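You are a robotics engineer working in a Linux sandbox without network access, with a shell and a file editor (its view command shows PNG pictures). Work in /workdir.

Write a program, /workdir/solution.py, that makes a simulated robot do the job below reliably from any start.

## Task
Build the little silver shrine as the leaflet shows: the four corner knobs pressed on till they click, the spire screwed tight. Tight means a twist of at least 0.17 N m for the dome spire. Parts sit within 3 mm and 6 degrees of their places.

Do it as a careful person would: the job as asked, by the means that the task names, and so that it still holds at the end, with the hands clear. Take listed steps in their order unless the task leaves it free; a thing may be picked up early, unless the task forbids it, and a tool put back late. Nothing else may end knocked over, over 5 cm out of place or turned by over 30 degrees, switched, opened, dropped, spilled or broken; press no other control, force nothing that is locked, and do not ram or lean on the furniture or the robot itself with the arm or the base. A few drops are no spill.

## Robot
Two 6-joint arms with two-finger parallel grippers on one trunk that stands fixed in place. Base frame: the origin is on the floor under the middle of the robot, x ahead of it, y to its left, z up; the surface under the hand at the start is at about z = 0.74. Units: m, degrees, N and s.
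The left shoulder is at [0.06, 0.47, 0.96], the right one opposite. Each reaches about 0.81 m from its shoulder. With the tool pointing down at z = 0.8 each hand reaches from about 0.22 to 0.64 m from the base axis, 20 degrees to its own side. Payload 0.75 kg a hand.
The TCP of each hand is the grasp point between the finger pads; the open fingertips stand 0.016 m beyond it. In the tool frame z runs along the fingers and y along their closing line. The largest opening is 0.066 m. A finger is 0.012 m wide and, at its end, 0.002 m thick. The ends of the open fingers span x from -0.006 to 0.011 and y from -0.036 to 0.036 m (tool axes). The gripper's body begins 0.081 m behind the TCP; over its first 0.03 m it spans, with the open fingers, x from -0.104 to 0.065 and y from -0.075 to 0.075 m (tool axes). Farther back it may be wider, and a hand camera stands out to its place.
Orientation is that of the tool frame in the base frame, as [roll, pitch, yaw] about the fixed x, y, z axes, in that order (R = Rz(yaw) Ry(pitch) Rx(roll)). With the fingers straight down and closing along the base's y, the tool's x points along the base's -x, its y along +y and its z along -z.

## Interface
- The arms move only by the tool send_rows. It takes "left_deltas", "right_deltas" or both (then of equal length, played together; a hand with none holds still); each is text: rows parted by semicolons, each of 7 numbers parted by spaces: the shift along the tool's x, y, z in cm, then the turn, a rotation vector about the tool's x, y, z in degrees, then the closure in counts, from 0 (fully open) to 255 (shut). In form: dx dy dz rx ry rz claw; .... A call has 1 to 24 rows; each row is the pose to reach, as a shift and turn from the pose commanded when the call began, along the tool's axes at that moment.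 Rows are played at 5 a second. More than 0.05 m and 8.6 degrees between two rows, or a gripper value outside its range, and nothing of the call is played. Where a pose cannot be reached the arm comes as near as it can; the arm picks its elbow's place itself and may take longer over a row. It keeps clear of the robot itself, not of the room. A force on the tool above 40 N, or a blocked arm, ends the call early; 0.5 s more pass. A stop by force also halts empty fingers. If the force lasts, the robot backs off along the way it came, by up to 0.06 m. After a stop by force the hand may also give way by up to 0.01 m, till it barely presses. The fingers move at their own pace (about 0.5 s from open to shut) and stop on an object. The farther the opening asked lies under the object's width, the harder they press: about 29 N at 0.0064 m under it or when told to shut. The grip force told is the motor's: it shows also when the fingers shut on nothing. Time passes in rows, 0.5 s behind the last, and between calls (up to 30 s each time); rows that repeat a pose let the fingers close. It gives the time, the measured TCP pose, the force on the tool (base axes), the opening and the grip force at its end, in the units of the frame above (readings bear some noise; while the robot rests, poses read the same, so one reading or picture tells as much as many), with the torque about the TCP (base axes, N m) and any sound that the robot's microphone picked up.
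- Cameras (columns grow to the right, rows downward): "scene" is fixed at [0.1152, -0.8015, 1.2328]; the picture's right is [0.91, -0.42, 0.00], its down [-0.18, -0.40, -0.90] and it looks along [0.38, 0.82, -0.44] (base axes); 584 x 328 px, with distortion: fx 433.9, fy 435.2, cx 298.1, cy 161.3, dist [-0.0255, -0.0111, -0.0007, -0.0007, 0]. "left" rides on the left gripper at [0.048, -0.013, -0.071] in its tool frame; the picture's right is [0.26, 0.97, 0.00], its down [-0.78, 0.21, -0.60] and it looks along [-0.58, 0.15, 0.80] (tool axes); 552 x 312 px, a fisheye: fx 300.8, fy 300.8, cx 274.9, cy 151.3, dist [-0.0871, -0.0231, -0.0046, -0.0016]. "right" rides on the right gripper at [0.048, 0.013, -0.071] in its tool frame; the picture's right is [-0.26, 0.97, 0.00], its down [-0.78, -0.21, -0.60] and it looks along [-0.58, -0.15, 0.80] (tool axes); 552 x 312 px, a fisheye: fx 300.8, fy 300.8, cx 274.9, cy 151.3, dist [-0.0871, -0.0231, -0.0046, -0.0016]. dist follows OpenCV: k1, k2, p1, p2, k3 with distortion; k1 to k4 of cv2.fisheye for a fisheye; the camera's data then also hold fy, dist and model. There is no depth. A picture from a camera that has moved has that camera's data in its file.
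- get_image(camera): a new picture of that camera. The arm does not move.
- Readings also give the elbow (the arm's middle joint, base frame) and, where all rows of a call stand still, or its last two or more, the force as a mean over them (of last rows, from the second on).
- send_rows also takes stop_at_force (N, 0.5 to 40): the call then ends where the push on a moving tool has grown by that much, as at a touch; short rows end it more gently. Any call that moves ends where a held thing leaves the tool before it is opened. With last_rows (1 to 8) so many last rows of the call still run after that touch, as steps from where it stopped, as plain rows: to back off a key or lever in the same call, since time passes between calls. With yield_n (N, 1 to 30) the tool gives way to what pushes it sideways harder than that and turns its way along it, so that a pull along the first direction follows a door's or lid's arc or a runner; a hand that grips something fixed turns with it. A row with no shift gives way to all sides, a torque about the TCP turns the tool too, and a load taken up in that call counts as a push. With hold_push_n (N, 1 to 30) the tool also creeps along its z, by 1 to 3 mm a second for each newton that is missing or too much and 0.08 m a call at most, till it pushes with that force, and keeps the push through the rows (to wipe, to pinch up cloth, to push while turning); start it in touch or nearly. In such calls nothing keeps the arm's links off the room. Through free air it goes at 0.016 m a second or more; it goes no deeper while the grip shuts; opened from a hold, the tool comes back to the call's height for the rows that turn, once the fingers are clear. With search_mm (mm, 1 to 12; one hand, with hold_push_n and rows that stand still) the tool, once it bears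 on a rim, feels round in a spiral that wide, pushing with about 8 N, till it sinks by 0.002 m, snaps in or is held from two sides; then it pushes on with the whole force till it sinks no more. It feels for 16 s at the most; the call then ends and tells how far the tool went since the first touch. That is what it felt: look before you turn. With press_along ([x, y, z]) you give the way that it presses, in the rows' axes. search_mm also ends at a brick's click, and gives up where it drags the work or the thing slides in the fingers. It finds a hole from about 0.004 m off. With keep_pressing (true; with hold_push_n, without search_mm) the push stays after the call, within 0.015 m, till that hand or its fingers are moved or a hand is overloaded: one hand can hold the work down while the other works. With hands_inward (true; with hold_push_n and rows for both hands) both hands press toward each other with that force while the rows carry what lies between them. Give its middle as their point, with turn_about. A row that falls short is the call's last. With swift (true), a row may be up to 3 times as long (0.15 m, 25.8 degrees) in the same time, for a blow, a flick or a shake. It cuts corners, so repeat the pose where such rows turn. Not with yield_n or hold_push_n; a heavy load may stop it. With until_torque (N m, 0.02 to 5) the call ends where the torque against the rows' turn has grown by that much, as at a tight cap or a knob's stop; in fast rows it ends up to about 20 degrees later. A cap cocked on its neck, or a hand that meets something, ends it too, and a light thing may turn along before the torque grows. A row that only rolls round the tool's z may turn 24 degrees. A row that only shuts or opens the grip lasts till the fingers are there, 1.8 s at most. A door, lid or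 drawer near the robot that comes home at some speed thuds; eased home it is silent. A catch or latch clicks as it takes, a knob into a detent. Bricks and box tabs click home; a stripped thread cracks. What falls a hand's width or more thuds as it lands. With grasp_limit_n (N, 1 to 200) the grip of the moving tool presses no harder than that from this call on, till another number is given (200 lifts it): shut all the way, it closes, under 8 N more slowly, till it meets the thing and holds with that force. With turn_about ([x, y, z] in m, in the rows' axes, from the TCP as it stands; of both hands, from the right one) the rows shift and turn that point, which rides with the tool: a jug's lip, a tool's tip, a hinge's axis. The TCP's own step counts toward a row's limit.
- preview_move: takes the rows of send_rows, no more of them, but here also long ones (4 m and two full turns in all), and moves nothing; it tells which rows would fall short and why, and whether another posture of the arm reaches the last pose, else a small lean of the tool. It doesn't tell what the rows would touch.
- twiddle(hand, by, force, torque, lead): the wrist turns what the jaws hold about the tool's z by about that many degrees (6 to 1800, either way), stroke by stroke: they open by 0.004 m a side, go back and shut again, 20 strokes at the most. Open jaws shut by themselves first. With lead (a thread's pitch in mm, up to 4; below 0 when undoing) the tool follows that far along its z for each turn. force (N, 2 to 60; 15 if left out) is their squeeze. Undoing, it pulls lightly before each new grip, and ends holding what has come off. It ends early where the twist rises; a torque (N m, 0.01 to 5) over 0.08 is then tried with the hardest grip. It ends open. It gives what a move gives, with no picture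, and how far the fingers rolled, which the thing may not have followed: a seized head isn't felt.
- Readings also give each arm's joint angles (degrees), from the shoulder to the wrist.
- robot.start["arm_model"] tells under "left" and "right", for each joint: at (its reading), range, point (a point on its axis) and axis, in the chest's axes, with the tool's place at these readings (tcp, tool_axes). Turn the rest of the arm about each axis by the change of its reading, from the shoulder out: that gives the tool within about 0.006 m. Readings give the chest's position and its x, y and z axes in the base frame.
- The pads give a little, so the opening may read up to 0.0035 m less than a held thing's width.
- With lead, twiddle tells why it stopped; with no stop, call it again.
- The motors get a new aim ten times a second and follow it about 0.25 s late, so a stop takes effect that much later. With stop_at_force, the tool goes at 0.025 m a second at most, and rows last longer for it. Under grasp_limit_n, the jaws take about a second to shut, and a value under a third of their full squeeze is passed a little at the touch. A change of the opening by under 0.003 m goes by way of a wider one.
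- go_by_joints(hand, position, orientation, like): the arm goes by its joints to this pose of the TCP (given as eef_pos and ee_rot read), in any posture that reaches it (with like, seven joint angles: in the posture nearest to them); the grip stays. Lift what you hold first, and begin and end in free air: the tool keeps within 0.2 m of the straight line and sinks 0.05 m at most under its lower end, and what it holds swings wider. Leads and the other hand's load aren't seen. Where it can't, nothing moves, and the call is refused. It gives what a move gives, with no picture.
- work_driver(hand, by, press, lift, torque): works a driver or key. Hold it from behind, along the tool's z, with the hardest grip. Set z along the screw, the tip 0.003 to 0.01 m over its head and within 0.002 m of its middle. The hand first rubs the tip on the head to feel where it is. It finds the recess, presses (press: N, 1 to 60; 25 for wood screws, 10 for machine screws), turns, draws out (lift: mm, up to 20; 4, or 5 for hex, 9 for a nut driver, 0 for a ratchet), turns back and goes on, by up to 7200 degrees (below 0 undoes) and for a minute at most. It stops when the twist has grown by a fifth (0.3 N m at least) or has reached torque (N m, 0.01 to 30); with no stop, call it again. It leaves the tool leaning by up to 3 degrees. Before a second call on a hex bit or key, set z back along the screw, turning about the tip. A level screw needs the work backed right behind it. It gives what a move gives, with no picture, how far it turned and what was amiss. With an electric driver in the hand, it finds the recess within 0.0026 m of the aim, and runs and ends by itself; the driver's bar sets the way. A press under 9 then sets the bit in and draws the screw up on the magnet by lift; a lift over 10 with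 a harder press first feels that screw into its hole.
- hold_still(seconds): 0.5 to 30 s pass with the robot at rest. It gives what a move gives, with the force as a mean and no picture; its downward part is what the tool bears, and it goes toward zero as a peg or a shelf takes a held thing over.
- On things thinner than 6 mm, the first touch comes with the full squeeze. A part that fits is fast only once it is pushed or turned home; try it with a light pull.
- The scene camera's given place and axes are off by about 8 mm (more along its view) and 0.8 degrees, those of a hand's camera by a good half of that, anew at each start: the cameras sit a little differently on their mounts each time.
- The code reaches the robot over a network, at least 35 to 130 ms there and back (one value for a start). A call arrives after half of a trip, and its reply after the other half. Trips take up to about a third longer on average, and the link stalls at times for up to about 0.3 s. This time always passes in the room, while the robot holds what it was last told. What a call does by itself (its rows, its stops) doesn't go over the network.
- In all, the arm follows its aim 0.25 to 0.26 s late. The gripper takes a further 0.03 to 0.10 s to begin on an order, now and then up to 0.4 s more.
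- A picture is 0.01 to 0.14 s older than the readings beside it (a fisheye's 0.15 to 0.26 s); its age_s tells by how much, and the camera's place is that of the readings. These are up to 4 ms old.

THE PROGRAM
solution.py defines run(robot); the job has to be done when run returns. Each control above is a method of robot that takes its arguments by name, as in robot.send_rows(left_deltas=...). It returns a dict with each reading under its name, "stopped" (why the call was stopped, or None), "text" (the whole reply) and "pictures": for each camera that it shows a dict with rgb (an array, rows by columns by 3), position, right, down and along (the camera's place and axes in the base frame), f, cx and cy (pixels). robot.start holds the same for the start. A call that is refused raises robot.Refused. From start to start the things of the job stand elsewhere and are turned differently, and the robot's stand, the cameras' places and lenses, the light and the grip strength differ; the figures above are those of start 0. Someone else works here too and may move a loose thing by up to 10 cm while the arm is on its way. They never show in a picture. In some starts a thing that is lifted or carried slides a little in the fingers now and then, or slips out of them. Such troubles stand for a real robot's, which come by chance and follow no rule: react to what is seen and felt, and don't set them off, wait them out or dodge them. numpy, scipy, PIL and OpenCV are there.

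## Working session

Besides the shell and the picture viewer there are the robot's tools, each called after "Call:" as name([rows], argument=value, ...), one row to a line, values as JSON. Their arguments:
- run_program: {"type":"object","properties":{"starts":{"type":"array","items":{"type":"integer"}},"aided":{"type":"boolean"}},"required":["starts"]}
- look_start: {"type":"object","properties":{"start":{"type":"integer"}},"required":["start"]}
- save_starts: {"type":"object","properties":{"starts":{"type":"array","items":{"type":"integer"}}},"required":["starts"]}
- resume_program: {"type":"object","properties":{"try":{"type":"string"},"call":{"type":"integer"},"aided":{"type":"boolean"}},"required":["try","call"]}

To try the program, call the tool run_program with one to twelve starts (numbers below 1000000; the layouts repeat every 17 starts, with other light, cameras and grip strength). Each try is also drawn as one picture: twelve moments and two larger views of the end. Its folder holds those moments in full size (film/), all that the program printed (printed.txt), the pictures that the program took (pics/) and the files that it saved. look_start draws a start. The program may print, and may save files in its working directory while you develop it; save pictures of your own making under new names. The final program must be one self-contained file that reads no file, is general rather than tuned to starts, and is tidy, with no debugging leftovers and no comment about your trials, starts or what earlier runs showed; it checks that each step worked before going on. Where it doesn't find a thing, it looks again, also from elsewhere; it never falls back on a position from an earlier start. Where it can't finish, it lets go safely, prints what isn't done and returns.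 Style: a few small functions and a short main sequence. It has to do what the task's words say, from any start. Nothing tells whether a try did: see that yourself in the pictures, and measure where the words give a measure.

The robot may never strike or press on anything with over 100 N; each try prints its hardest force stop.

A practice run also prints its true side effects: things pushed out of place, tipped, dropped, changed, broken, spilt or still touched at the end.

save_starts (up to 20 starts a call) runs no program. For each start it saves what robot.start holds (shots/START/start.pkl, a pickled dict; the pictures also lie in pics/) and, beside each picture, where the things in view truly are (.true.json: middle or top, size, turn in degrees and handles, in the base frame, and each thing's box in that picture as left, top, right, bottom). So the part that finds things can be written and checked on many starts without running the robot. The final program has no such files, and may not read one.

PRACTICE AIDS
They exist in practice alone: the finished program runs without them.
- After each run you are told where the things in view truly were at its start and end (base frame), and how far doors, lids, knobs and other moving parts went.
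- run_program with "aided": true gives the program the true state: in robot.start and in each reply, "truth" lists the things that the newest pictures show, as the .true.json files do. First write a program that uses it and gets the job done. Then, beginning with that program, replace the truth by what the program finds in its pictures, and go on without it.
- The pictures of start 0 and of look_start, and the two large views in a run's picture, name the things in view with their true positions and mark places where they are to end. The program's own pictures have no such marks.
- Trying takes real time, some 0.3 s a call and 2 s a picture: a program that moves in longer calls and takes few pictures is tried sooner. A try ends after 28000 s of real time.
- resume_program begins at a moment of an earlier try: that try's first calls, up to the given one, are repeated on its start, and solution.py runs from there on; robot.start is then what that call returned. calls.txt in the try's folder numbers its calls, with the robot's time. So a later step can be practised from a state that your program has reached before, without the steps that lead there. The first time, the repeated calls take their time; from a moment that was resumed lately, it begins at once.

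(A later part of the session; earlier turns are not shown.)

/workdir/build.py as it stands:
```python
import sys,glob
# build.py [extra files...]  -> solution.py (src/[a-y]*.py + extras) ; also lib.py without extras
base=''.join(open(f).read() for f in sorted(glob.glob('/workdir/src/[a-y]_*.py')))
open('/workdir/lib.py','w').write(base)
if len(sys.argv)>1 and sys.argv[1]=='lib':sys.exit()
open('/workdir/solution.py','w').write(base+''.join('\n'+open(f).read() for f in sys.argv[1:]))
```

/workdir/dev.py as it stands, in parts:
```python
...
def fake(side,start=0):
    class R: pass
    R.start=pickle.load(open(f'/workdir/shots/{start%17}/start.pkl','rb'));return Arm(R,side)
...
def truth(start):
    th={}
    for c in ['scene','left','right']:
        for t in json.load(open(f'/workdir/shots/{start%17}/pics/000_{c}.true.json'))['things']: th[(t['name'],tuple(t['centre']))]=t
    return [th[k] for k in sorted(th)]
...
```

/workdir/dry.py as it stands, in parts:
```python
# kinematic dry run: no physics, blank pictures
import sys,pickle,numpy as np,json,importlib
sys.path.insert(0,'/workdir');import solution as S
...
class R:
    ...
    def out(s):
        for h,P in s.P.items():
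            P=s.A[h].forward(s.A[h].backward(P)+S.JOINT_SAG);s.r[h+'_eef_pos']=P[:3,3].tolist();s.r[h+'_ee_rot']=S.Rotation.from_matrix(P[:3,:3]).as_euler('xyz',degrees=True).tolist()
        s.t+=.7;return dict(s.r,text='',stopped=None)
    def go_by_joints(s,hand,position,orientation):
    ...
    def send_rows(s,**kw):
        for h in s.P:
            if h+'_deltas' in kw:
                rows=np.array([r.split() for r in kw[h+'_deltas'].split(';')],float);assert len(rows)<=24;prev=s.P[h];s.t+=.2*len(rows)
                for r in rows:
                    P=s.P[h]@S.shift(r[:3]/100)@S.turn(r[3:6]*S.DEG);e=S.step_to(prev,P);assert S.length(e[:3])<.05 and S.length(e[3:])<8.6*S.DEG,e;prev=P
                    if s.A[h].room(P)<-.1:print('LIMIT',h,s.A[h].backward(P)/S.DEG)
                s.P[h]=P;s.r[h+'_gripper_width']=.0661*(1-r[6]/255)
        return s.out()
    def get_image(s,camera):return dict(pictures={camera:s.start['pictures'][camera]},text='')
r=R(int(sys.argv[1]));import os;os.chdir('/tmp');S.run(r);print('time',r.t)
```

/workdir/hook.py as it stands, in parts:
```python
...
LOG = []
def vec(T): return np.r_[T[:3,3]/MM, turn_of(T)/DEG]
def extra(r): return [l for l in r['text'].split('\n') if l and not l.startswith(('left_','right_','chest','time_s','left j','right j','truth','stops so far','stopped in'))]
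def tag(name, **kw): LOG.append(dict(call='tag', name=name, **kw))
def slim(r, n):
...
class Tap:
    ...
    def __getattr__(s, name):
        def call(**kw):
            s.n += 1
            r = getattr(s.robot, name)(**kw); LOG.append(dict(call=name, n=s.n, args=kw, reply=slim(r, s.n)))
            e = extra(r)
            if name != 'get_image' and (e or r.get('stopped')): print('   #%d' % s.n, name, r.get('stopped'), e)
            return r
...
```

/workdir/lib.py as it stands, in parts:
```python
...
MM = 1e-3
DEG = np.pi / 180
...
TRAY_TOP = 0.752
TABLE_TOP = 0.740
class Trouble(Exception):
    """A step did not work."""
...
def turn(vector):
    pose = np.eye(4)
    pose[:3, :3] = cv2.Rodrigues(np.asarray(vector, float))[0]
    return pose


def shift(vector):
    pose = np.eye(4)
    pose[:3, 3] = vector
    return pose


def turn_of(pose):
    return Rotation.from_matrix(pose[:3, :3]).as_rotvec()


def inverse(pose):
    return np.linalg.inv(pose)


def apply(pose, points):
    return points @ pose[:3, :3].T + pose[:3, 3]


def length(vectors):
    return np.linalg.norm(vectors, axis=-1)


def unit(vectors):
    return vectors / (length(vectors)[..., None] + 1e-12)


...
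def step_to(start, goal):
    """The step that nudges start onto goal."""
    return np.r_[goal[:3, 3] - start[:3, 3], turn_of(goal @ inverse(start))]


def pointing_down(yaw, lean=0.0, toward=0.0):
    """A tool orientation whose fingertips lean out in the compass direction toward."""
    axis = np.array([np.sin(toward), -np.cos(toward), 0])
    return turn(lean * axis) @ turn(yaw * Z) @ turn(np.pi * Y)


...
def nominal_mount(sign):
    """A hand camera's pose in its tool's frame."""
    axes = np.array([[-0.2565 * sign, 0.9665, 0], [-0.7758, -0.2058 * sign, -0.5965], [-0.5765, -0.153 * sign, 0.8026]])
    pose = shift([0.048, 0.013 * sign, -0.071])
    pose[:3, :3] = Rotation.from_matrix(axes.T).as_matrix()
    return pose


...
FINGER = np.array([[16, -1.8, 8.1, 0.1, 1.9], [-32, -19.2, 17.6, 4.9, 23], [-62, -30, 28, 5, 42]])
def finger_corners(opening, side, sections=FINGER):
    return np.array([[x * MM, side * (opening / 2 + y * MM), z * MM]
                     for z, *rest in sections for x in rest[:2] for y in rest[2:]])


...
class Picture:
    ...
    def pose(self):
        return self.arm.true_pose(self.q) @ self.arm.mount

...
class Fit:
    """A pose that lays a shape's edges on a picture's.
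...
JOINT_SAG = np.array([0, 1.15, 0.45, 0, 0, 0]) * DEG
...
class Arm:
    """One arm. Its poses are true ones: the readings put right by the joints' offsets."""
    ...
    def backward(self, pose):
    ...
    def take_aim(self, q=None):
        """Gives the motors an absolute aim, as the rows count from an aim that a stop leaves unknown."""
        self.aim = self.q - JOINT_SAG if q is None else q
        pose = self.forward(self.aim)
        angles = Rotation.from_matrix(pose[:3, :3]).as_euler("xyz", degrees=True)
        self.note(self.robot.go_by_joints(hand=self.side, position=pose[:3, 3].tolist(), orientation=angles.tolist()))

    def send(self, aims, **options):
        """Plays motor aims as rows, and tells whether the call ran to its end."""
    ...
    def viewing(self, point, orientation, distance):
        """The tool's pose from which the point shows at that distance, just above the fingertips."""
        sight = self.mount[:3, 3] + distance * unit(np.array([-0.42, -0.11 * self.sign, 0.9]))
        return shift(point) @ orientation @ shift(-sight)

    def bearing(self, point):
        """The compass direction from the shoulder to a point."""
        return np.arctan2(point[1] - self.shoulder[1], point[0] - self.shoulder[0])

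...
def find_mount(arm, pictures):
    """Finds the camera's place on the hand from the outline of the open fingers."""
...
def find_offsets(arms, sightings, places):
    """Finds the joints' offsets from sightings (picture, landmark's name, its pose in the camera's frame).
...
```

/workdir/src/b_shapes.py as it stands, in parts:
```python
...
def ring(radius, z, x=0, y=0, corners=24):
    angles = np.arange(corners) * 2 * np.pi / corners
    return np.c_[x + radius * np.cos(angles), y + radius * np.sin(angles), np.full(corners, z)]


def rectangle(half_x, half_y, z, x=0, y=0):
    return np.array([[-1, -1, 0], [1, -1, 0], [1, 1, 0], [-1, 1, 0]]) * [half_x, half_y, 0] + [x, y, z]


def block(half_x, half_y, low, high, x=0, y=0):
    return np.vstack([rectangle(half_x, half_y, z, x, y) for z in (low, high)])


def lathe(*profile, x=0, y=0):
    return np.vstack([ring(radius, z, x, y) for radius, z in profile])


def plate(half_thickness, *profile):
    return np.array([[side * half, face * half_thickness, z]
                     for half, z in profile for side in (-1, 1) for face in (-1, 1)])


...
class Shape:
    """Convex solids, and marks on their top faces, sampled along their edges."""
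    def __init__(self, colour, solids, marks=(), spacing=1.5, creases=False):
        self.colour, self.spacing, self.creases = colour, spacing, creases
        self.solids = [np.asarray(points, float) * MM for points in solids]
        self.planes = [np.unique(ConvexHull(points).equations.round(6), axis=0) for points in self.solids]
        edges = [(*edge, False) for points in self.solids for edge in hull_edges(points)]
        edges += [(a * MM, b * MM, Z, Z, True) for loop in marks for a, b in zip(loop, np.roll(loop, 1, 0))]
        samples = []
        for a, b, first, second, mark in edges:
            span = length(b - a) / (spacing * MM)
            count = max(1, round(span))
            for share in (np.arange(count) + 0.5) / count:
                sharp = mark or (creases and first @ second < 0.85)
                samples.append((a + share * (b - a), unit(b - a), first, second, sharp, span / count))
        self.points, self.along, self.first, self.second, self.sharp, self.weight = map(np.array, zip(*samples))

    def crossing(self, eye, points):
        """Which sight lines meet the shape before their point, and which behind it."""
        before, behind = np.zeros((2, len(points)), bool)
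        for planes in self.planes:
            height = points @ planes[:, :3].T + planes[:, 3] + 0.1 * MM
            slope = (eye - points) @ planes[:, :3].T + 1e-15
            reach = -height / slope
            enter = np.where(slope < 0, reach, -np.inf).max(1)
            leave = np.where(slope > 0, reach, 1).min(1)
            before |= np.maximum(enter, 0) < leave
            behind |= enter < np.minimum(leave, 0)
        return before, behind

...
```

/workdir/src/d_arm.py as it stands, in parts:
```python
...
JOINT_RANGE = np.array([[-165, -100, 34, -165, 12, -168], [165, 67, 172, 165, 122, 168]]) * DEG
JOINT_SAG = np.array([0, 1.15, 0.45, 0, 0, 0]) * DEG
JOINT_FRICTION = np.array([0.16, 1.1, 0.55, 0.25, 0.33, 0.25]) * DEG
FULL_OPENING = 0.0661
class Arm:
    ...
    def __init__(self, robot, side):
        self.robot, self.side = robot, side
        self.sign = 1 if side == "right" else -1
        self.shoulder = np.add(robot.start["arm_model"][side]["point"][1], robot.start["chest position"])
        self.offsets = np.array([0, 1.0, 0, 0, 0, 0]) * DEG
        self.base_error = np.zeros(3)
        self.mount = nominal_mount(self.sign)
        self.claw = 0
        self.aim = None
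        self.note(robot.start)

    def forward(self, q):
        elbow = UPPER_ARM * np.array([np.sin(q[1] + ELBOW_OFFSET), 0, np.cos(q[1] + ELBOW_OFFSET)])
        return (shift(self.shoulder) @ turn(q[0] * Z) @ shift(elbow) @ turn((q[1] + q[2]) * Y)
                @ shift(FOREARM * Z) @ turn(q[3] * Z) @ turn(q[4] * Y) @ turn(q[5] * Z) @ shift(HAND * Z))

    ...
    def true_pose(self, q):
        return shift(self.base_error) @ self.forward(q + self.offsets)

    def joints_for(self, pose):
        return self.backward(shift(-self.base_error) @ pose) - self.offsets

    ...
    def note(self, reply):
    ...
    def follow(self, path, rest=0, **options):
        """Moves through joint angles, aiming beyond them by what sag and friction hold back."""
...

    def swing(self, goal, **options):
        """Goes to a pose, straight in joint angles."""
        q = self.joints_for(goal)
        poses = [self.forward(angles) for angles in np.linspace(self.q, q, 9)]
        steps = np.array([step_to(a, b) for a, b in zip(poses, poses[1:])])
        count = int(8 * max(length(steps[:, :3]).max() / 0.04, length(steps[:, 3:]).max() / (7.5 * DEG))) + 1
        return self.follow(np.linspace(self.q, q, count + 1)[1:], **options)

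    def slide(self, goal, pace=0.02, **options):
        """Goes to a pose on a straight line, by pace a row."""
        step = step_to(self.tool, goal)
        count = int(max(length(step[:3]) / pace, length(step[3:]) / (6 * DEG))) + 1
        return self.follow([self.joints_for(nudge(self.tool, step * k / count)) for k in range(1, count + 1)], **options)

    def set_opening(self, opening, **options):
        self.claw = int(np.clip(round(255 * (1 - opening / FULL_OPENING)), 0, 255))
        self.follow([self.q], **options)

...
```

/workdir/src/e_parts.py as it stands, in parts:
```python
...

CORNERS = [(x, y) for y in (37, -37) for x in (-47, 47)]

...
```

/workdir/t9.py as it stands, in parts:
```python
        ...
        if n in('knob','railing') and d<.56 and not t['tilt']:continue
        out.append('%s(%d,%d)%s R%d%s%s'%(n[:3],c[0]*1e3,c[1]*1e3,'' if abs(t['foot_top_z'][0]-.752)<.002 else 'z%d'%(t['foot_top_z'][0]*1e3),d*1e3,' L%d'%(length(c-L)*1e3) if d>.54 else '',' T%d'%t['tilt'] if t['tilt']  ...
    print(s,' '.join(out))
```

```bash
cd /workdir; export OMP_NUM_THREADS=1; python3 - <<'E'
s=open('src/b_shapes.py').read()
s=s.replace('''    def crossing(self, eye, points):''','''    def gap(self, points):
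        """How far, at least, each point is from the shape; below zero, it is inside."""
        return np.min([(points @ planes[:, :3].T + planes[:, 3]).max(1) for planes in self.planes], 0)

    def crossing(self, eye, points):''')
s=s.replace('''map(np.array, zip(*samples))
''','''map(np.array, zip(*samples))
        self.cloud = self.points[np.unique((self.points / (3 * MM)).round(), axis=0, return_index=True)[1]]
''')
open('src/b_shapes.py','w').write(s)
s=open('src/e_parts.py').read()
s=s[:s.index('CORNERS =')]+'''class Kind:
    """A kind of part, its places on the plinth (x, y, z, yaw) and how deep it goes in or over there.

    A grip is the pads' height on the part, the width there and how far they may close from the plate's
    face (degrees), or None for any way round.
    """

    def __init__(self, name, shape, places, depth=0, grips=(), round=True):
        self.name, self.shape, self.depth, self.grips, self.round = name, shape, depth * MM, grips, round
        self.places = [shift(np.array(place[:3]) * MM) @ turn(place[3] * DEG * Z) for place in places]
        self.low, self.high = shape.points.min(0), shape.points.max(0)


CORNERS = [(x, y) for y in (37, -37) for x in (-47, 47)]

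PLINTH = Kind("plinth", Shape(
    "silver",
    [block(70, 60, 0, 8), block(60, 50, 8, 22), block(66, 56, 22, 26), block(22, 14, 0, 10, y=-64),
     block(22, 8.8, 10, 18, y=-58.8), lathe((2.9, 26), (2.9, 35), y=-4.5), block(23.4, 5, 26, 38, y=41)]
    + [block(5, 16.3, 26, 38, x=x) for x in (-51.5, 51.5)]
    + [lathe((10.2, 26), (10.2, 38), x=x, y=y) for x, y in CORNERS],
    [rectangle(21, 2.4, 38, y=41)] + [rectangle(2.4, 13.9, 38, x=x) for x in (-51.5, 51.5)]
    + [ring(5.6, 38, x, y) for x, y in CORNERS], spacing=2.5, creases=True),
    [(0, 0, 0, 0)], round=False)

SEAT = Kind("lotus seat", Shape(
    "gold", [lathe((20.6, 0), (20.6, 3.5), (17.5, 6)), lathe((17.5, 6), (21.2, 15), (21.2, 17.9), (17.4, 19.2))],
    [ring(17.4, 19.2)], spacing=2),
    [(0, -4.5, 26, 0)], 9, [(12, 41.5, None)])

PANEL = Kind("arched panel", Shape(
    "gold", [plate(1.8, (20, 0), (20, 13)), plate(1.8, (29, 13), (29, 53.7), (22.3, 71.7), (0, 87))], spacing=2),
    [(0, 41, 26, 0)], 12, [(58, 4, 0), (42, 58, 90)], round=False)

RAILING = Kind("side railing", Shape(
    "gold", [plate(1.7, (13, 0), (13, 13)), plate(1.7, (22, 13), (22, 36), (0, 45.3))]),
    [(x, 0, 26, 90) for x in (-51.5, 51.5)], 12, [(27, 4, 0), (27, 44, 90)], round=False)

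PILLAR = Kind("pillar", Shape(
    "silver", [lathe((5.1, 0), (5.1, 10.2)), lathe((9.7, 10.2), (9.7, 15.1), (7.4, 17.1)), lathe((7.4, 15), (7.4, 90.4)),
               lathe((7.4, 90.4), (9.9, 94.5), (9.9, 99)), lathe((3, 99), (3, 111.2), (1.2, 114.1))], [ring(9.9, 99)]),
    [(x, y, 28, 0) for x, y in CORNERS], 10, [(76, 16, None)])

ROOF = Kind("roof", Shape(
    "silver", [block(66.4, 56.3, 0, 4.6), lathe((25.3, 4.6), (25.3, 20)), lathe((2.9, 20), (2.9, 69))],
    [ring(4.1, 4.6, x, y) for x, y in CORNERS] + [ring(25.3, 20)], spacing=2.5),
    [(0, 0, 127, 0)], 15, [(13, 51, None)], round=False)

KNOB = Kind("corner knob", Shape(
    "gold", [lathe((8.1, 0), (8.1, 11.2), (4.7, 15.1)), lathe((4.7, 15.1), (6.2, 18.5), (1.1, 27))], spacing=1),
    [(x, y, 131.5, 0) for x, y in CORNERS], 10.5, [(8.5, 16, None)])

DOME = Kind("dome", Shape(
    "silver", [lathe((24.5, 0), (28.7, 6.3), (28.4, 17.7), (21.6, 27), (11.8, 35)), lathe((11.8, 35), (11.3, 38.1))],
    [ring(11.3, 38.1), ring(3.6, 38.1)], spacing=2),
    [(0, 0, 147, 0)], 49, [(10, 57, None)])

SPIRE = Kind("spire", Shape(
    "gold", [lathe((12.8, 0), (12.8, 12.9), (6.6, 14.9)), lathe((6.6, 14.9), (10.9, 24.5), (1, 50.1))]),
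    [(0, 0, 185, 0)], 11, [(9, 25, None)])

LEAFLET = [SEAT, PANEL, RAILING, PILLAR, ROOF, KNOB, DOME, SPIRE]


class Part:
    """One part where it is believed to be. Once it is built in, place is its pose on the plinth."""

    def __init__(self, kind, pose, place=None):
        self.kind, self.pose, self.place = kind, pose, place

    def cloud(self):
        return apply(self.pose, self.kind.shape.cloud)
'''
open('src/e_parts.py','w').write(s)
E
cat > src/g_bench.py <<'E'


# ------------------------------------------------------------------- bench

HAND_BODY = Shape("dark", [block(30, 75, -115, -81), block(52, 26, -150, -100, x=-52), block(15, 28, -100, -62, x=51),
                           block(38, 38, -235, -115)], spacing=40)
HAND_FINGER = Shape("dark", [finger_corners(0, 1, pair) / MM for pair in (FINGER[:2], FINGER[1:])]
                    + [block(30, 19, -81, -62, y=24)], spacing=40)
HAND_CORNERS, FINGER_CORNERS = np.vstack(HAND_BODY.solids), np.vstack(HAND_FINGER.solids)
EASEL_SLOPE = 0.4


class Bench:
    """What is known of the work place: the parts, their holders, the board and the easel behind it."""

    def __init__(self):
        self.parts = []
        self.holders = np.zeros((0, 3))
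        self.board = np.array([[0.2, -0.6], [0.7, 0.3]])
        self.easel = 0.7

    @property
    def plinth(self):
        return next(part for part in self.parts if part.kind is PLINTH)

    def built(self):
        return [part for part in self.parts if part.place is not None]

    def loose(self, kind=None):
        return [part for part in self.parts if part.place is None and kind in (None, part.kind)]

    def move_shrine(self, pose):
        for part in self.built():
            part.pose = pose @ part.place

    def on_board(self, points, margin=0.0):
        return ((points[..., :2] > self.board[0] - margin) & (points[..., :2] < self.board[1] + margin)).all(-1)

    def ground(self, points, margin=0.0):
        return np.where(self.on_board(points, margin), TRAY_TOP, TABLE_TOP)

    def obstacles(self, parts):
        (x0, y0), (x1, y1) = self.board
        corners = np.array([[x0, y0, TRAY_TOP], [x1, y0, TRAY_TOP], [x1, y1, TRAY_TOP], [x0, y1, TRAY_TOP]])
        rim = [np.linspace(a, b, 150) for a, b in zip(corners, np.roll(corners, 1, 0))]
        return np.vstack([self.holders] + rim + [part.cloud() for part in parts])

    def others(self, part):
        return self.obstacles([other for other in self.parts if other is not part])

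    def gaps(self, tool, opening, points, level=0.0):
        """How far the hand keeps from the points and the easel, and how far above the ground it stays."""
        local = apply(inverse(tool), points)
        local = local[(abs(local - [-0.02, 0, -0.11]) < [0.11, 0.11, 0.15]).all(1)]
        folded = np.c_[local[:, 0], abs(local[:, 1]) - opening / 2, local[:, 2]]
        finger = FINGER_CORNERS + opening / 2 * Y
        corners = apply(tool, np.vstack([finger, finger * [1, -1, 1], HAND_CORNERS]))
        easel = self.easel + EASEL_SLOPE * (corners[:, 2] - TABLE_TOP) - corners[:, 0]
        floor = np.maximum(self.ground(corners, 3 * MM), level)
        unknown = ~self.on_board(corners, 0.02) & (length(corners[:, :2] - tool[:2, 3]) > 0.07)
        return (np.r_[np.minimum(HAND_BODY.gap(local), HAND_FINGER.gap(folded)), easel - 0.01],
                (corners[:, 2] - np.where(unknown, TABLE_TOP + 0.09, floor)).min())
E
cat > src/h_planning.py <<'E'


# ---------------------------------------------------------------- planning

SPINS = [turn(k * 15 * DEG * Z) for k in range(24)]
LEANS = [0] + [sign * lean * DEG for lean in (8, 16, 24, 31, 37, 43, 48, 54, 62, 76, 90) for sign in (1, -1)]
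PAD_X = 2.5 * MM
HOVER = 0.045


class Grasp:
    """A way to hold a part: the tool's pose in the part's frame, the point between the pads, and the width there."""

    def __init__(self, tool, point, width, cost):
        self.tool, self.point, self.width, self.cost = tool, point, width, cost
        self.wide, self.ajar = (min(width + extra, FULL_OPENING) for extra in (16 * MM, 7 * MM))

    def spun(self, spin):
        return Grasp(spin @ self.tool, self.point, self.width, self.cost)


def grasps(kind):
    """The grasps of a kind, the plainest first, each with the spins about the part's axis that it allows."""
    for lean in LEANS:
        for height, width, across in kind.grips:
            for depth in (10, 13.5):
                tool = (shift(height * MM * Z) @ turn((across or 0) * DEG * Z) @ turn((np.pi + lean) * Y)
                        @ shift([-PAD_X, 0, -depth * MM]))
                cost = (lean / (16 * DEG)) ** 2 + 2 * (depth > 10) + 3 * bool(across)
                yield Grasp(tool, height * MM * Z, width * MM, cost), range(0, 24, 1 if across is None else 12)


def pose_cost(bench, arm, tool, opening, points, rise, level=0.0):
    """How awkward it is to come down to this pose from so high; infinite where it can't be done."""
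    if tool[2, 2] > -0.55:
        return np.inf
    room = min(arm.room(tool), arm.room(shift(rise * Z) @ tool))
    if room < 0:
        return np.inf
    gaps, height = bench.gaps(tool, opening, points, level)
    if gaps.min() < 2 * MM or height < 0.5 * MM:
        return np.inf
    crowding = 3 * np.log1p((np.clip(1 - gaps / (12 * MM), 0, 1) ** 2).sum())
    return (crowding + max(0, 3 - height / MM) + max(0, 2 - room / (5 * DEG)) ** 2 + (arm.joints_for(tool)[5] / 3) ** 2
            + (np.arccos(min(1, -tool[2, 2])) / (25 * DEG)) ** 2)


def put_costs(bench, arm, kind, grasp, goal, points, spins=range(24)):
    """The cost of setting the part down at the goal, for each spin of the grasp."""
    level = apply(goal, kind.shape.cloud)[:, 2].min()
    costs = np.full(24, np.inf)
    for spin in spins:
        costs[spin] = pose_cost(bench, arm, goal @ SPINS[spin] @ grasp.tool, grasp.ajar, points, kind.depth + 0.025, level)
    return costs


def plan_move(bench, arm, part, goals, around_part=None, around_goal=None):
    """The cheapest (cost, grasp, goal) by which the arm takes the part to one of the goals."""
    around_part = bench.others(part) if around_part is None else around_part
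    around_goal = around_part if around_goal is None else around_goal
    best = np.inf, None, None
    for grasp, spins in grasps(part.kind):
        if grasp.cost >= best[0]:
            continue
        pick = np.full(24, np.inf)
        for spin in spins:
            pick[spin] = pose_cost(bench, arm, part.pose @ SPINS[spin] @ grasp.tool, grasp.wide, around_part, HOVER)
        for goal in goals if grasp.cost + pick.min() < best[0] else ():
            put = put_costs(bench, arm, part.kind, grasp, goal, around_goal, spins)
            total = grasp.cost + pick + (put.min() if part.kind.round else np.minimum(put, np.roll(put, 12)))
            if total.min() < best[0]:
                best = total.min(), grasp.spun(SPINS[total.argmin()]), goal
    return best


def lifted(arm, pose, height):
    """The pose raised to a height, and drawn toward the shoulder as far as the arm needs."""
    raised = shift(max(0, height - pose[2, 3]) * Z) @ pose
    inward = unit((arm.shoulder - pose[:3, 3]) * [1, 1, 0])
    return max((shift(inward * back) @ raised for back in np.arange(0, 0.15, 0.01)),
               key=lambda candidate: min(arm.room(candidate), 0))


def plan_way(bench, arm, goal):
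    """Joint angles that lead to a pose, over everything on the bench."""
    points, load = bench.others(arm.load), arm.load

    def clearance(tool):
        gaps, height = bench.gaps(tool, arm.opening, points)
        if load is not None:
            local = apply(inverse(tool @ arm.hold), points)
            gaps = np.r_[gaps, np.maximum(load.kind.low - local, local - load.kind.high).max(1).min()]
        return min(gaps.min(), height)

    ends = arm.tool, goal
    margins = [min(clearance(end) - 2 * MM, 0.02) for end in ends]
    hang = 0.02 if load is None else max(0.02, apply(arm.hold, load.kind.shape.cloud)[:, 2].max())
    lowest = 0.835 + hang if length(goal[:2, 3] - arm.tool[:2, 3]) > 0.04 else 0
    ways = []
    for height in (lowest, *np.arange(max(lowest, 0.85) + 0.03, 1.13, 0.03)):
        way = arm.through([lifted(arm, end, height) for end in ends] + [goal])
        tools = [arm.true_pose(q) for a, b in zip([arm.q] + way, way) for q in ((a + b) / 2, b)]
        spare = min(clearance(tool) - min(0.02, *(margin + 0.2 * length(tool[:2, 3] - end[:2, 3])
                                                  for margin, end in zip(margins, ends))) for tool in tools)
        if spare > 0:
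            return way
        ways.append((spare, way))
    return max(ways, key=lambda entry: entry[0])[1]
E
python3 - <<'E'
s=open('/workdir/src/d_arm.py').read()
a=s.index('    def swing(');b=s.index('    def slide(')
s=s[:a]+'''    def through(self, poses):
        """Joint angles, a row apart, that lead straight from pose to pose."""
        path = [self.q]
        for q in map(self.joints_for, poses):
            tools = [self.forward(angles) for angles in np.linspace(path[-1], q, 9)]
            steps = np.array([step_to(a, b) for a, b in zip(tools, tools[1:])])
            count = 8 * max(length(steps[:, :3]).max() / 0.04, length(steps[:, 3:]).max() / (7.5 * DEG))
            path += list(np.linspace(path[-1], q, int(count + 0.99) + 1)[1:])
        return path[1:] or [q]

'''+s[b:]
s=s.replace("""        self.aim = None
        self.note(robot.start)""","""        self.aim = self.load = self.hold = self.grasp = None
        self.note(robot.start)""")
s=s.replace('''    def set_opening(''','''    def trim(self, goal, point):
        """Brings a point of the tool over its place at the goal by the wrist alone, which has the least friction."""
        def miss(wrist):
            tool = self.true_pose(np.r_[self.q[:3], wrist])
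            return np.r_[(apply(tool, point) - apply(goal, point)) / [0.2 * MM, 0.2 * MM, 3 * MM],
                         turn_of(tool @ inverse(goal)) / [2 * DEG, 2 * DEG, 0.5 * DEG]]

        for _ in range(3):
            if length(miss(self.q[3:])[[0, 1, 5]]) < 3:
                break
            wrist = least_squares(miss, self.q[3:]).x
            change = np.where(abs(wrist - self.q[3:]) > 0.1 * DEG, wrist - self.q[3:], 0)
            self.follow([self.q + np.r_[0, 0, 0, change] * share for share in (0.5, 1)], rest=1)

    def set_opening(''')
s=s.replace("JOINT_FRICTION = np.array([0.16, 1.1, 0.55, 0.25, 0.33, 0.25]) * DEG","JOINT_FRICTION = np.array([0.12, 1.15, 0.45, 0.14, 0.22, 0.18]) * DEG")
s=s.replace("JOINT_SAG = np.array([0, 1.15, 0.45, 0, 0, 0]) * DEG","JOINT_SAG = np.array([0, 1.25, 0.5, 0, 0, 0]) * DEG")
open('/workdir/src/d_arm.py','w').write(s)
E
python3 build.py lib
cat >> dev.py <<'E'
KINDS={'plinth':PLINTH,'seat':SEAT,'panel':PANEL,'railing':RAILING,'pillar':PILLAR,'roof':ROOF,'knob':KNOB,'dome':DOME,'spire':SPIRE}
E
cat > x_truth.py <<'E'
KINDS={'plinth':PLINTH,'seat':SEAT,'panel':PANEL,'railing':RAILING,'pillar':PILLAR,'roof':ROOF,'knob':KNOB,'dome':DOME,'spire':SPIRE}
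def truth_bench(things, off=np.zeros(3)):
    b = Bench()
    for t in things:
        k = KINDS.get(t['name'].split()[-1])
        if k is None: continue
        P = shift(np.add(t['centre'], off)) @ turn(t['yaw']*DEG*Z) @ turn(t['tilt']*DEG*Y) @ shift(-t['size'][2]/2*Z)
        if k is PLINTH: P = P @ shift([0, .009, 0])
        b.parts.append(Part(k, P, np.eye(4) if k is PLINTH else None))
    c = np.mean([p.pose[:2, 3] for p in b.loose(PILLAR)], 0) + [.05, .17]
    b.board = np.array([c - [.155, .315], c + [.155, .315]]); b.easel = max(p.pose[0, 3] for p in b.parts) + .035
    b.holders = np.vstack([apply(p.pose, (ring(14, 10) if p.kind is PILLAR else np.vstack([np.linspace([-24, y, 11], [24, y, 11], 12) for y in (-7, 7)]))*MM) for p in b.parts if p.kind in (PILLAR, PANEL, RAILING)])
    return b
E
cat > t12.py <<'E'
from dev import *
exec(open('x_truth.py').read())
import sys
for s in map(int,sys.argv[1:]):
    b=truth_bench(truth(s));A=fake('right',s);t0=time.time();out=[]
    for k in LEAFLET:
        free=list(k.places)
        for p in b.loose(k):
            c,g,goal=plan_move(b,A,p,[b.plinth.pose@free[0]])
            out.append('%s:%s'%(k.name.split()[-1][:3],'-' if g is None else '%.0f/%.0f%s'%(c,np.arccos(-g.tool[2,2])/DEG,'e' if k in(PANEL,RAILING) and g.width>.01 else '')))
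            p.place=free.pop(0);p.pose=b.plinth.pose@p.place
    print(s,' '.join(out),'%.0fs'%(time.time()-t0),flush=True)
E
python3 t12.py 0 1 2 3 4 5 6 7 8 > /tmp/a.txt & python3 t12.py 9 10 11 12 13 14 15 16 > /tmp/b.txt; wait; cat /tmp/a.txt /tmp/b.txt
```

```text
0 sea:5/24 pan:0/0 rai:2/0 rai:23/37e pil:0/0 pil:0/0 pil:0/0 pil:0/0 roo:- kno:9/8 kno:7/0 kno:7/0 kno:8/8 dom:16/37 spi:7/0 10s
1 sea:0/8 pan:0/0 rai:2/0 rai:5/16 pil:0/0 pil:0/0 pil:0/0 pil:0/0 roo:8/31 kno:11/0 kno:7/0 kno:7/0 kno:9/16 dom:5/0 spi:- 10s
2 sea:3/8 pan:0/0 rai:2/0 rai:- pil:0/0 pil:0/0 pil:0/0 pil:0/0 roo:4/24 kno:14/8 kno:11/24 kno:9/16 kno:9/16 dom:- spi:- 12s
3 sea:0/0 pan:0/0 rai:2/0 rai:- pil:0/0 pil:0/0 pil:0/0 pil:0/0 roo:- kno:12/0 kno:11/0 kno:7/0 kno:9/16 dom:19/37 spi:26/43 10s
4 sea:0/0 pan:0/0 rai:2/0 rai:- pil:0/8 pil:0/0 pil:0/0 pil:0/0 roo:4/24 kno:10/16 kno:- kno:8/8 kno:10/16 dom:7/8 spi:13/24 9s
5 sea:2/8 pan:0/0 rai:2/0 rai:12/24e pil:0/0 pil:0/0 pil:0/0 pil:0/0 roo:18/37 kno:13/0 kno:9/0 kno:8/0 kno:- dom:5/0 spi:9/8 10s
6 sea:3/8 pan:1/8 rai:- rai:- pil:2/16 pil:0/0 pil:4/24 pil:0/0 roo:- kno:12/16 kno:12/0 kno:13/24 kno:11/16 dom:14/24 spi:10/16 9s
7 sea:0/0 pan:0/0 rai:2/0 rai:12/24e pil:0/0 pil:0/0 pil:0/0 pil:0/0 roo:13/37 kno:- kno:7/0 kno:7/0 kno:7/0 dom:5/0 spi:7/0 9s
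8 sea:0/0 pan:0/0 rai:2/0 rai:17/24e pil:0/0 pil:0/0 pil:0/0 pil:0/0 roo:5/24 kno:10/0 kno:9/16 kno:10/8 kno:12/16 dom:16/31 spi:- 11s
9 sea:7/24 pan:0/0 rai:3/0 rai:17/24e pil:0/0 pil:0/0 pil:1/8 pil:0/0 roo:10/31 kno:7/0 kno:7/0 kno:11/8 kno:7/0 dom:5/0 spi:8/0 12s
10 sea:3/16 pan:0/0 rai:2/0 rai:12/24e pil:0/0 pil:0/0 pil:0/0 pil:0/0 roo:3/16 kno:7/0 kno:7/0 kno:7/0 kno:7/8 dom:5/0 spi:9/16 13s
11 sea:0/0 pan:0/0 rai:2/0 rai:12/24e pil:0/0 pil:0/0 pil:0/0 pil:0/0 roo:19/43 kno:7/0 kno:7/0 kno:7/0 kno:7/0 dom:- spi:15/8 11s
12 sea:0/0 pan:0/0 rai:2/0 rai:- pil:0/0 pil:0/0 pil:0/0 pil:0/0 roo:7/31 kno:- kno:8/8 kno:7/0 kno:11/16 dom:- spi:18/31 8s
13 sea:0/8 pan:0/0 rai:2/0 rai:12/24e pil:0/0 pil:0/0 pil:0/0 pil:0/0 roo:10/31 kno:10/0 kno:7/0 kno:12/16 kno:27/43 dom:29/43 spi:12/24 9s
14 sea:0/0 pan:0/0 rai:2/0 rai:- pil:1/8 pil:0/0 pil:0/0 pil:0/0 roo:8/31 kno:11/8 kno:7/0 kno:7/0 kno:- dom:- spi:- 5s
15 sea:0/0 pan:0/0 rai:2/0 rai:- pil:0/0 pil:2/16 pil:0/0 pil:0/8 roo:3/16 kno:9/0 kno:10/16 kno:7/0 kno:8/8 dom:5/8 spi:30/43 8s
16 sea:14/37 pan:0/0 rai:2/0 rai:12/24e pil:0/0 pil:0/0 pil:0/0 pil:0/0 roo:9/31 kno:13/8 kno:7/0 kno:7/0 kno:7/0 dom:5/8 spi:- 13s
```

```bash
cd /workdir; export OMP_NUM_THREADS=1; cat > x_exp1.py <<'E'
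DEV = open('dev.txt', 'w')
def say(*a): print('[%s]' % LOG[-1].get('n', ''), *a, file=DEV, flush=True)
U6 = np.array([MM]*3 + [DEG]*3)
def slack_about(point, pose, sigmas):
    lever = np.eye(6); lever[:3, 3:] = np.cross(np.eye(3), pose[:3, 3] - point).T
    return lever @ np.diag((np.array(sigmas)*U6)**2) @ lever.T
def claw_for(w): return int(np.clip(round(255*(1 - w/FULL_OPENING)), 0, 255))
def travel(b, a, goal, rest=2): return a.follow(plan_way(b, a, goal), rest=rest)
def screens(b, part): return [(o.kind.shape, o.pose) for o in b.parts if o is not part and length(o.pose[:2,3]-part.pose[:2,3]) < .13]
def true_of(pic_reply, kind, near):
    T = [t for t in pic_reply.get('truth', []) if KINDS.get(t['name'].split()[-1]) is kind]
    if T: t = min(T, key=lambda t: length(np.array(t['centre']) - near)); return t['centre'], t['yaw'], t['tilt'], t['foot_top_z']
def look(b, a):
    p = a.look()
    if a.load is not None: a.load.pose = a.tool @ a.hold
    return p
def see_held(a, p, sig):
    f = Fit(p, a.load.kind.shape, a.hold, slack_about(apply(a.hold, a.grasp.point), a.hold, sig), camera=a.mount)
    say('  held %.2f %.2f' % (f.score, f.seen), step_to(a.hold, f.pose)/U6, 'pt', apply(f.pose, a.grasp.point)/MM, 'open %.1f' % (a.opening/MM))
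    tag('held', kind=a.load.kind.name, guess=a.hold, pose=f.pose, pic=p.n)
    if f.score > .3: a.hold = f.pose
    a.load.pose = a.tool @ a.hold
def ease(a, goal, point):
    a.slide(shift(.005*Z) @ goal, pace=.012, rest=1); e0 = apply(a.tool, point) - apply(goal, point); a.trim(shift(.005*Z) @ goal, point); e1 = apply(a.tool, point) - apply(goal, point)
    a.slide(goal, pace=.003, rest=1); say('  ease', e0/MM, e1/MM, (apply(a.tool, point) - apply(goal, point))/MM)
def pick(b, a, part, g):
    a.claw = claw_for(g.wide); travel(b, a, shift(HOVER*Z) @ part.pose @ g.tool); p = look(b, a)
    f = Fit(p, part.kind.shape, part.pose, np.array([6, 6, 2, 1, 1, 2])*U6, reach=20, screens=screens(b, part))
    say('  seen %.2f %.2f' % (f.score, f.seen), step_to(part.pose, f.pose)/U6, true_of(LOG[-1]['reply'], part.kind, part.pose[:3,3]))
    tag('seen', kind=part.kind.name, guess=part.pose, pose=f.pose, pic=p.n)
    if f.score < .3: raise Trouble('not seen')
    part.pose = f.pose; goal = part.pose @ g.tool; pt = apply(inverse(g.tool), g.point)
    a.slide(shift(.028*Z) @ goal); ease(a, goal, pt); hold = inverse(a.tool) @ part.pose
    a.set_opening(0, rest=3); say('  shut %.1f' % (a.opening/MM), a.force, step_to(goal, a.tool)/U6)
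    if not -.005 < a.opening - g.width < .002: raise Trouble('missed')
    a.hold = shift((apply(hold, g.point) - pt)*[1, 0, 1]) @ inverse(g.tool); a.load, a.grasp = part, g
    ok = a.slide(shift(.016*Z) @ a.tool, pace=.008) and a.slide(lifted(a, a.tool, a.tool[2,3] + .03), rest=2)
    if not ok or a.opening < g.width - .005: a.load = None; raise Trouble('dropped')
    see_held(a, look(b, a), [2, 1, 2, 1, 2.5, 1])
def release(b, a, pose):
    a.load.pose = pose; a.load = None; a.set_opening(a.grasp.ajar, rest=2); a.slide(shift(.012*Z) @ a.tool, pace=.006); a.slide(lifted(a, a.tool, a.tool[2,3] + .04), rest=2)
def best_spin(b, a, goal):
    g = Grasp(inverse(a.hold), a.grasp.point, a.grasp.width, 0); k = a.load.kind; S = range(0, 24, 1 if k.round else 12)
    c = put_costs(b, a, k, g, goal, b.others(a.load), S)
    if c.min() == np.inf: c = put_costs(b, a, k, a.grasp, goal, b.others(a.load), S)
    if c.min() == np.inf: raise Trouble('no way to put')
    return SPINS[c.argmin()]
def put_down(b, a, goal):
    goal = goal @ best_spin(b, a, goal); T = goal @ inverse(a.hold)
    travel(b, a, shift(.03*Z) @ T, rest=1); a.slide(shift(.004*Z) @ T, pace=.01, rest=1); a.slide(shift(-.002*Z) @ T, pace=.003, rest=1); say('  put', step_to(T, a.tool)/U6, a.force)
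    P = shift(((a.tool @ a.hold)[:3,3] - goal[:3,3])*[1,1,0]) @ goal; release(b, a, P)
def see_shrine(b, a, p, sig, reach=0):
    roof = [o for o in b.built() if o.kind is ROOF]; m = (roof + [b.plinth])[0]
    f = Fit(p, m.kind.shape, m.pose, np.array(sig)*U6, reach=reach, screens=screens(b, m) + ([(a.load.kind.shape, a.load.pose)] if a.load is not None and length(a.load.pose[:2,3]-m.pose[:2,3]) >= .13 else []))
    say('  shrine %.2f %.2f' % (f.score, f.seen), step_to(m.pose, f.pose)/U6, true_of(LOG[-1]['reply'], PLINTH, m.pose[:3,3]))
    tag('shrine', kind=m.kind.name, guess=m.pose, pose=f.pose, pic=p.n)
    if f.score > .25: b.move_shrine(f.pose @ inverse(m.place))
def builtin(a, rows=2, **kw):
    kw['press_along'] = (a.tool[:3,:3].T @ -Z).round(4).tolist()
    a.send([a.aim]*rows, **kw); a.aim = None
def wiggle(a, point, radius, push):
    q0 = a.aim; T = a.forward(q0); Jm = np.array([(apply(a.forward(q0 + 1e-4*e), point) - apply(T, point))/1e-4 for e in np.eye(6)]).T
    down = a.backward(shift(-push*Z) @ T) - q0; W = np.linalg.pinv(Jm[:2, 3:5])
    aims = [q0 + down + np.r_[0, 0, 0, W @ (radius*min(1, (k+2)/18)*np.array([np.cos(k*np.pi/3.5), np.sin(k*np.pi/3.5)])), 0] for k in range(22)]
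    a.send(aims + [q0 + down]*2)
def insert(b, a, place, method):
    part = a.load; k = part.kind; place = place @ best_spin(b, a, b.plinth.pose @ place)
    goal = lambda h: shift(h*Z) @ b.plinth.pose @ place @ inverse(a.hold)
    gap = lambda: (apply(a.tool, a.hold[:3,3]) - (b.plinth.pose @ place)[:3,3])/MM
    if k is ROOF:
        T = goal(k.depth + .04); travel(b, a, lifted(a, shift(.15*unit(T[:3,0]*[1,1,0])) @ T, 0)); p = look(b, a); see_held(a, p, [1, .5, 1, .5, 1.5, 1]); see_shrine(b, a, p, [3, 3, 2, .7, .7, 1.5], 10)
    travel(b, a, goal(k.depth + .025)); p = look(b, a); see_held(a, p, [1, .5, 1, .5, 1.5, 1])
    if k is not ROOF: see_shrine(b, a, p, [3, 3, 2, .7, .7, 1.5], 10)
    a.slide(goal(k.depth + .008), pace=.008, rest=1); say('  above', gap()); a.trim(goal(k.depth + .008), a.hold[:3,3]); say('  trimmed', gap(), turn_of(a.tool @ inverse(goal(0)))/DEG)
    a.follow([a.q], rest=0); p = look(b, a)
    if k is not ROOF: see_shrine(b, a, p, [1, 1, 1, .4, .4, .6])
    a.trim(goal(k.depth + .008), a.hold[:3,3]); say('  trimmed', gap(), turn_of(a.tool @ inverse(goal(0)))/DEG, a.force)
    a.slide(shift(-(gap()[2]*MM - k.depth + .008)*Z) @ a.tool, pace=.003, rest=1); say('  down', gap(), a.force, 'depth', k.depth/MM)
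    for again in range(3):
        if gap()[2] < k.depth/MM - 4: break
        if method == 0: builtin(a, hold_push_n=8, search_mm=5); say('  search', gap(), a.force, extra(a.reply)); a.take_aim(); say('  resync', gap(), a.force); break
        else: wiggle(a, a.hold[:3,3], (4 + 2*again)*MM, .002); say('  wiggle', gap(), a.force)
    if gap()[2] > 2: a.slide(shift(-(gap()[2]*MM + .004)*Z) @ a.tool, pace=.004, rest=1); say('  home', gap(), a.force)
    look(b, a); say('  truth', true_of(LOG[-1]['reply'], k, a.load.pose[:3,3]))
    if k is SPIRE:
        for again in range(4):
            r = a.note(a.robot.twiddle(hand=a.side, by=900, force=15, torque=.22, lead=1)); a.aim = None; say('  twiddle', gap(), a.force, r['stopped'], extra(r)); look(b, a); say('  truth', true_of(LOG[-1]['reply'], k, a.load.pose[:3,3]), true_of(LOG[-1]['reply'], PLINTH, a.load.pose[:3,3]))
            if r['stopped'] or 'twist' in r['text']: break
    elif k is KNOB or method == 0:
        builtin(a, rows=10, hold_push_n=22 if k is KNOB else 6); say('  pressed', gap(), a.force, extra(a.reply)); a.take_aim(); say('  resync', gap(), a.force)
    else:
        for d in (.01, .01): a.send([a.backward(shift(-d*Z) @ a.forward(a.aim))]*3); say('  own press', gap(), a.force, (a.q - a.aim)/DEG)
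        a.send([a.q - JOINT_SAG]*3); say('  relaxed', gap(), a.force)
    part.place = place; release(b, a, b.plinth.pose @ place); look(b, a); say('  end truth', true_of(LOG[-1]['reply'], k, part.pose[:3,3]), 'wanted', apply(part.pose, k.high[2]/2*Z).round(4).tolist())
def park(b, a): travel(b, a, shift([.27, -.42*a.sign, 1.06]) @ pointing_down(0), rest=0)
STATIONS = {'right': [(.3, -.4), (.45, -.4), (.42, -.15)], 'left': [(.45, .15), (.3, 0)]}
def survey(b, a):
    pics = []
    for i, (x, y) in enumerate(STATIONS[a.side]):
        c = np.array([x, y, 1.0])
        for w in (-100, -35, 35, 100)[::1 - 2*(i % 2)]:
            a.follow(a.through([shift(c) @ pointing_down(a.bearing(c) + w*DEG)]), rest=2); pics.append(a.look())
    return pics
def cal(b, arms):
    S = []; place = b.plinth.pose
    for a in arms:
        tag('survey', side=a.side); pics = survey(b, a); c = place[:3, 3]; be = a.bearing(c); tag('cal', side=a.side)
        for yaw, lean, tw in ((-70,20,0),(0,25,0),(50,10,40),(130,20,-30)):
            for d, more in ((.2,0),(.24,10),(.28,15),(.32,25),(.38,35),(.44,45)):
                P = a.viewing(c + .02*Z, pointing_down(be + yaw*DEG*a.sign, min(lean+more,55)*DEG, be + tw*DEG), d)
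                if a.room(P) > 0 and P[2,3] > .92: break
            else: continue
            travel(b, a, P); pics.append(a.look())
        f = find_mount(a, pics); say(a.side, 'mount', round(f.score, 2), step_to(nominal_mount(a.sign), a.mount)/MM)
        for p in pics:
            f = Fit(p, PLINTH.shape, place, [.02]*3 + [4*DEG]*3, reach=36, spreads=(6,4,3,2,1.3,1.1))
            if f.score > .42 and f.seen > .7: S.append((p, 'plinth', inverse(p.pose) @ f.pose)); say(p.n, round(f.score,2), round(f.seen,2), step_to(place, f.pose)/U6)
        park(b, a)
    places = {'plinth': place}; r = find_offsets(arms, S, places); say(np.abs(r).max(0))
    for a in arms: say(a.offsets/DEG, a.base_error/MM)
    say('plinth', vec(place), vec(places['plinth'])); return (places['plinth'][:3,3] - place[:3,3])*[1,1,0]
def spots(b, arms, part):
    pts = b.others(part); r = length(part.kind.shape.cloud[:, :2]).max(); out = []
    for x in np.arange(b.board[0,0] + r*.75 + .01, b.board[1,0] - r*.75, .015):
        for y in np.arange(b.board[0,1] + r*.75 + .01, b.board[1,1] - r*.75, .015):
            c = np.array([x, y, TRAY_TOP]); free = length(pts[pts[:,2] > TRAY_TOP + .002, :2] - c[:2]).min() - r; ds = length(c[:2] - b.plinth.pose[:2,3])
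            if free > .01: out.append((sum(max(0, length(c[:2] - a.shoulder[:2]) - .54)/.02 for a in arms) + max(0, .05 - free)/.01 + max(0, .19 - ds)/.02, c))
    out.sort(key=lambda e: e[0]); return [shift(c) for _, c in out[:8:3]]
def checkpoint(name, b, arms):
    st = dict(n=max(l.get('n', 0) for l in LOG), parts=[(p.kind.name, p.pose, p.place) for p in b.parts], holders=b.holders, board=b.board, easel=b.easel, arms=[(a.shoulder, a.offsets, a.base_error, a.mount, a.claw, a.aim) for a in arms])
    tag('checkpoint', label=name, state=st); pickle.dump(LOG, open('log.pkl', 'wb'))
@logged
def run(robot):
    A, B = arms = Arm(robot, 'right'), Arm(robot, 'left'); b = truth_bench(robot.start['truth']); method = int(round(b.plinth.pose[0,3]*1000)) % 2; say('method', method, len(b.parts))
    park(b, B); off = cal(b, arms); b = truth_bench(robot.start['truth'], off)
    for k in LEAFLET:
        for place in k.places:
            try:
                checkpoint(k.name, b, arms)
                if not b.loose(k): raise Trouble('none left')
                c, g, _, part = min((plan_move(b, A, p, [b.plinth.pose @ place]) + (p,) for p in b.loose(k)), key=lambda e: e[0])
                if g is None or (k in (ROOF, DOME, SPIRE) and -g.tool[2,2] < .99):
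                    if k in (PANEL, RAILING, PILLAR): raise Trouble('no plan')
                    c, g, goal, a = min((plan_move(b, a, part, spots(b, {a, A}, part)) + (a,) for a in arms), key=lambda e: e[0])
                    if g is None: raise Trouble('no relay')
                    say('== relay', k.name, a.side, 'cost %.1f lean %.0f' % (c, np.arccos(-g.tool[2,2])/DEG), vec(goal))
                    if a is B: park(b, A)
                    try: pick(b, a, part, g); put_down(b, a, goal)
                    finally:
                        if a is B: park(b, B)
                    c, g, _ = plan_move(b, A, part, [b.plinth.pose @ place])
                    if g is None: raise Trouble('no plan after relay')
                say('==', k.name, 'cost %.1f lean %.0f width %.0f' % (c, np.arccos(-g.tool[2,2])/DEG, g.width/MM), 't', A.reply['time_s'])
                pick(b, A, part, g); insert(b, A, place, method)
            except (Trouble, robot.Refused) as e:
                say('TROUBLE', k.name, repr(e)); A.load = B.load = None; A.aim = B.aim = None
                A.set_opening(min(A.opening + .01, FULL_OPENING), rest=2); A.slide(lifted(A, A.tool, A.tool[2,3] + .05))
    park(b, A); say('done t', A.reply['time_s'])
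E
python3 - <<'E'
s=open('/workdir/hook.py').read()
s=s.replace("if name != 'get_image' and (e or r.get('stopped')): print('   #%d' % s.n, name, r.get('stopped'), e)","if name != 'get_image' and (e or r.get('stopped')): say('   #%d' % s.n, name, r.get('stopped'), e)")
s=s.replace("def tag(name, **kw): LOG.append(dict(call='tag', name=name, **kw))","def tag(name, **kw): LOG.append(dict(call='tag', name=name, n=LOG[-1].get('n', 0), reply=LOG[-1]['reply'], **kw))")
open('/workdir/hook.py','w').write(s)
s=open('/workdir/dry.py').read()
s=s.replace("return dict(s.r,text='',stopped=None)","return dict(s.r,text='',stopped=None,time_s=s.t)")
s=s.replace("s.r[h+'_gripper_width']=.0661*(1-r[6]/255)","s.r[h+'_gripper_width']=.0661*(1-r[6]/255) if r[6]<255 else W[0]-.001")
s=s.replace("    def get_image(","    def twiddle(s,**kw):return dict(s.out(),stopped='tight')\n    def get_image(")
s=s.replace("r=R(int(","""W=[0]
class F:
    def __init__(s,p,shape,guess,*a,**k):s.pose,s.score,s.seen=guess,.9,1
S.Fit=F;S.find_offsets=lambda a,s,p:np.zeros((1,6));_p=S.pick
def pk(b,a,part,g):W[0]=g.width;return _p(b,a,part,g)
S.pick=pk
r=R(int(""")
open('/workdir/dry.py','w').write(s)
E
python3 build.py hook.py x_truth.py x_exp1.py; for s in 9; do time python3 dry.py $s; grep -E '==|TROU|method|done' /tmp/dev.txt; done
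```

```text
cpu 45.1 calls 538
time 712.7000000000057
real	0m47.444s
user	0m46.489s
sys	0m0.638s
grep: /tmp/dev.txt: No such file or directory
```

```bash
cd /workdir; export OMP_NUM_THREADS=1; grep -E '==|TROU|method|done' dev.txt; sed -i "s|^import sys,pickle,numpy as np,json,importlib|import sys,pickle,numpy as np,json,importlib,os;os.makedirs('/tmp/d'+sys.argv[1],exist_ok=True);os.chdir('/tmp/d'+sys.argv[1])|; s|import os;os.chdir('/tmp');||" dry.py; for p in "10 11" "13 8" "7 1"; do for s in $p; do (python3 dry.py $s; grep -E 'relay|TROU|method|done' /tmp/d$s/dev.txt) > /tmp/o$s.txt & done; wait; done; tail -n 20 /tmp/o{10,11,13,8,7,1}.txt
```

```text
[] method 0 16
[54] == lotus seat cost 7.2 lean 24 width 42 t 48.20000000000002
[85] == arched panel cost 0.2 lean 0 width 4 t 131.40000000000006
[116] == side railing cost 2.9 lean 0 width 4 t 170.29999999999973
[148] == side railing cost 17.2 lean 24 width 44 t 213.0999999999994
[179] == pillar cost 0.0 lean 0 width 16 t 250.59999999999906
[210] == pillar cost 0.0 lean 0 width 16 t 287.299999999999
[241] == pillar cost 0.6 lean 8 width 16 t 324.599999999999
[272] == pillar cost 0.0 lean 0 width 16 t 362.899999999999
[303] == relay roof left cost 0.1 lean 0 [405.29  90.29 752.     0.     0.     0.  ]
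[323] == roof cost 4.3 lean 24 width 51 t 405.299999999999
[351] == corner knob cost 7.2 lean 0 width 16 t 471.6999999999989
[377] == corner knob cost 6.9 lean 0 width 16 t 505.6999999999989
[409] == corner knob cost 9.9 lean 16 width 16 t 547.1000000000003
[440] == corner knob cost 6.9 lean 0 width 16 t 584.6000000000017
[466] == dome cost 5.0 lean 0 width 57 t 619.0000000000027
[501] == spire cost 7.5 lean 0 width 25 t 666.1000000000041
[538] done t 712.7000000000057
==> /tmp/o10.txt <==
cpu 63.3 calls 566
time 736.400000000007
[] method 0 16
[306] == relay roof left cost 0.0 lean 0 [465.29  75.29 752.     0.     0.     0.  ]
[515] == relay spire right cost 3.7 lean 16 [ 289.6 -430.4  752.     0.     0.     0. ]
[566] done t 736.400000000007

==> /tmp/o11.txt <==
cpu 50.9 calls 519
time 668.4000000000043
[] method 1 16
[311] == relay roof left cost 1.9 lean 16 [345.29  60.29 752.     0.     0.     0.  ]
[485] TROUBLE dome Trouble('no relay')
[519] done t 668.4000000000043

==> /tmp/o13.txt <==
cpu 52.3 calls 581
time 784.000000000007
[] method 0 16
[303] == relay roof left cost 0.3 lean 0 [480.29  75.29 752.     0.     0.     0.  ]
[478] == relay dome left cost 8.5 lean 24 [301.51  16.51 752.     0.     0.     0.  ]
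[530] == relay spire left cost 0.0 lean 0 [304.6   4.6 752.    0.    0.    0. ]
[581] done t 784.000000000007

==> /tmp/o8.txt <==
cpu 45.6 calls 584
time 772.3000000000078
[] method 1 16
[312] == relay roof left cost 0.0 lean 0 [420.29  75.29 752.     0.     0.     0.  ]
[480] == relay dome left cost 0.0 lean 0 [316.51  16.51 752.     0.     0.     0.  ]
[531] == relay spire left cost 7.2 lean 24 [289.6   4.6 752.    0.    0.    0. ]
[584] done t 772.3000000000078

==> /tmp/o7.txt <==
cpu 34.6 calls 526
time 679.1000000000054
[] method 1 16
[310] == relay roof left cost 2.8 lean 16 [440.29 -34.71 752.     0.     0.     0.  ]
[457] TROUBLE corner knob Trouble('no relay')
[526] done t 679.1000000000054

==> /tmp/o1.txt <==
cpu 29.3 calls 467
time 598.6000000000023
[] method 0 16
[303] TROUBLE roof Trouble('no relay')
[463] TROUBLE spire Trouble('no relay')
[467] done t 598.6000000000023
```

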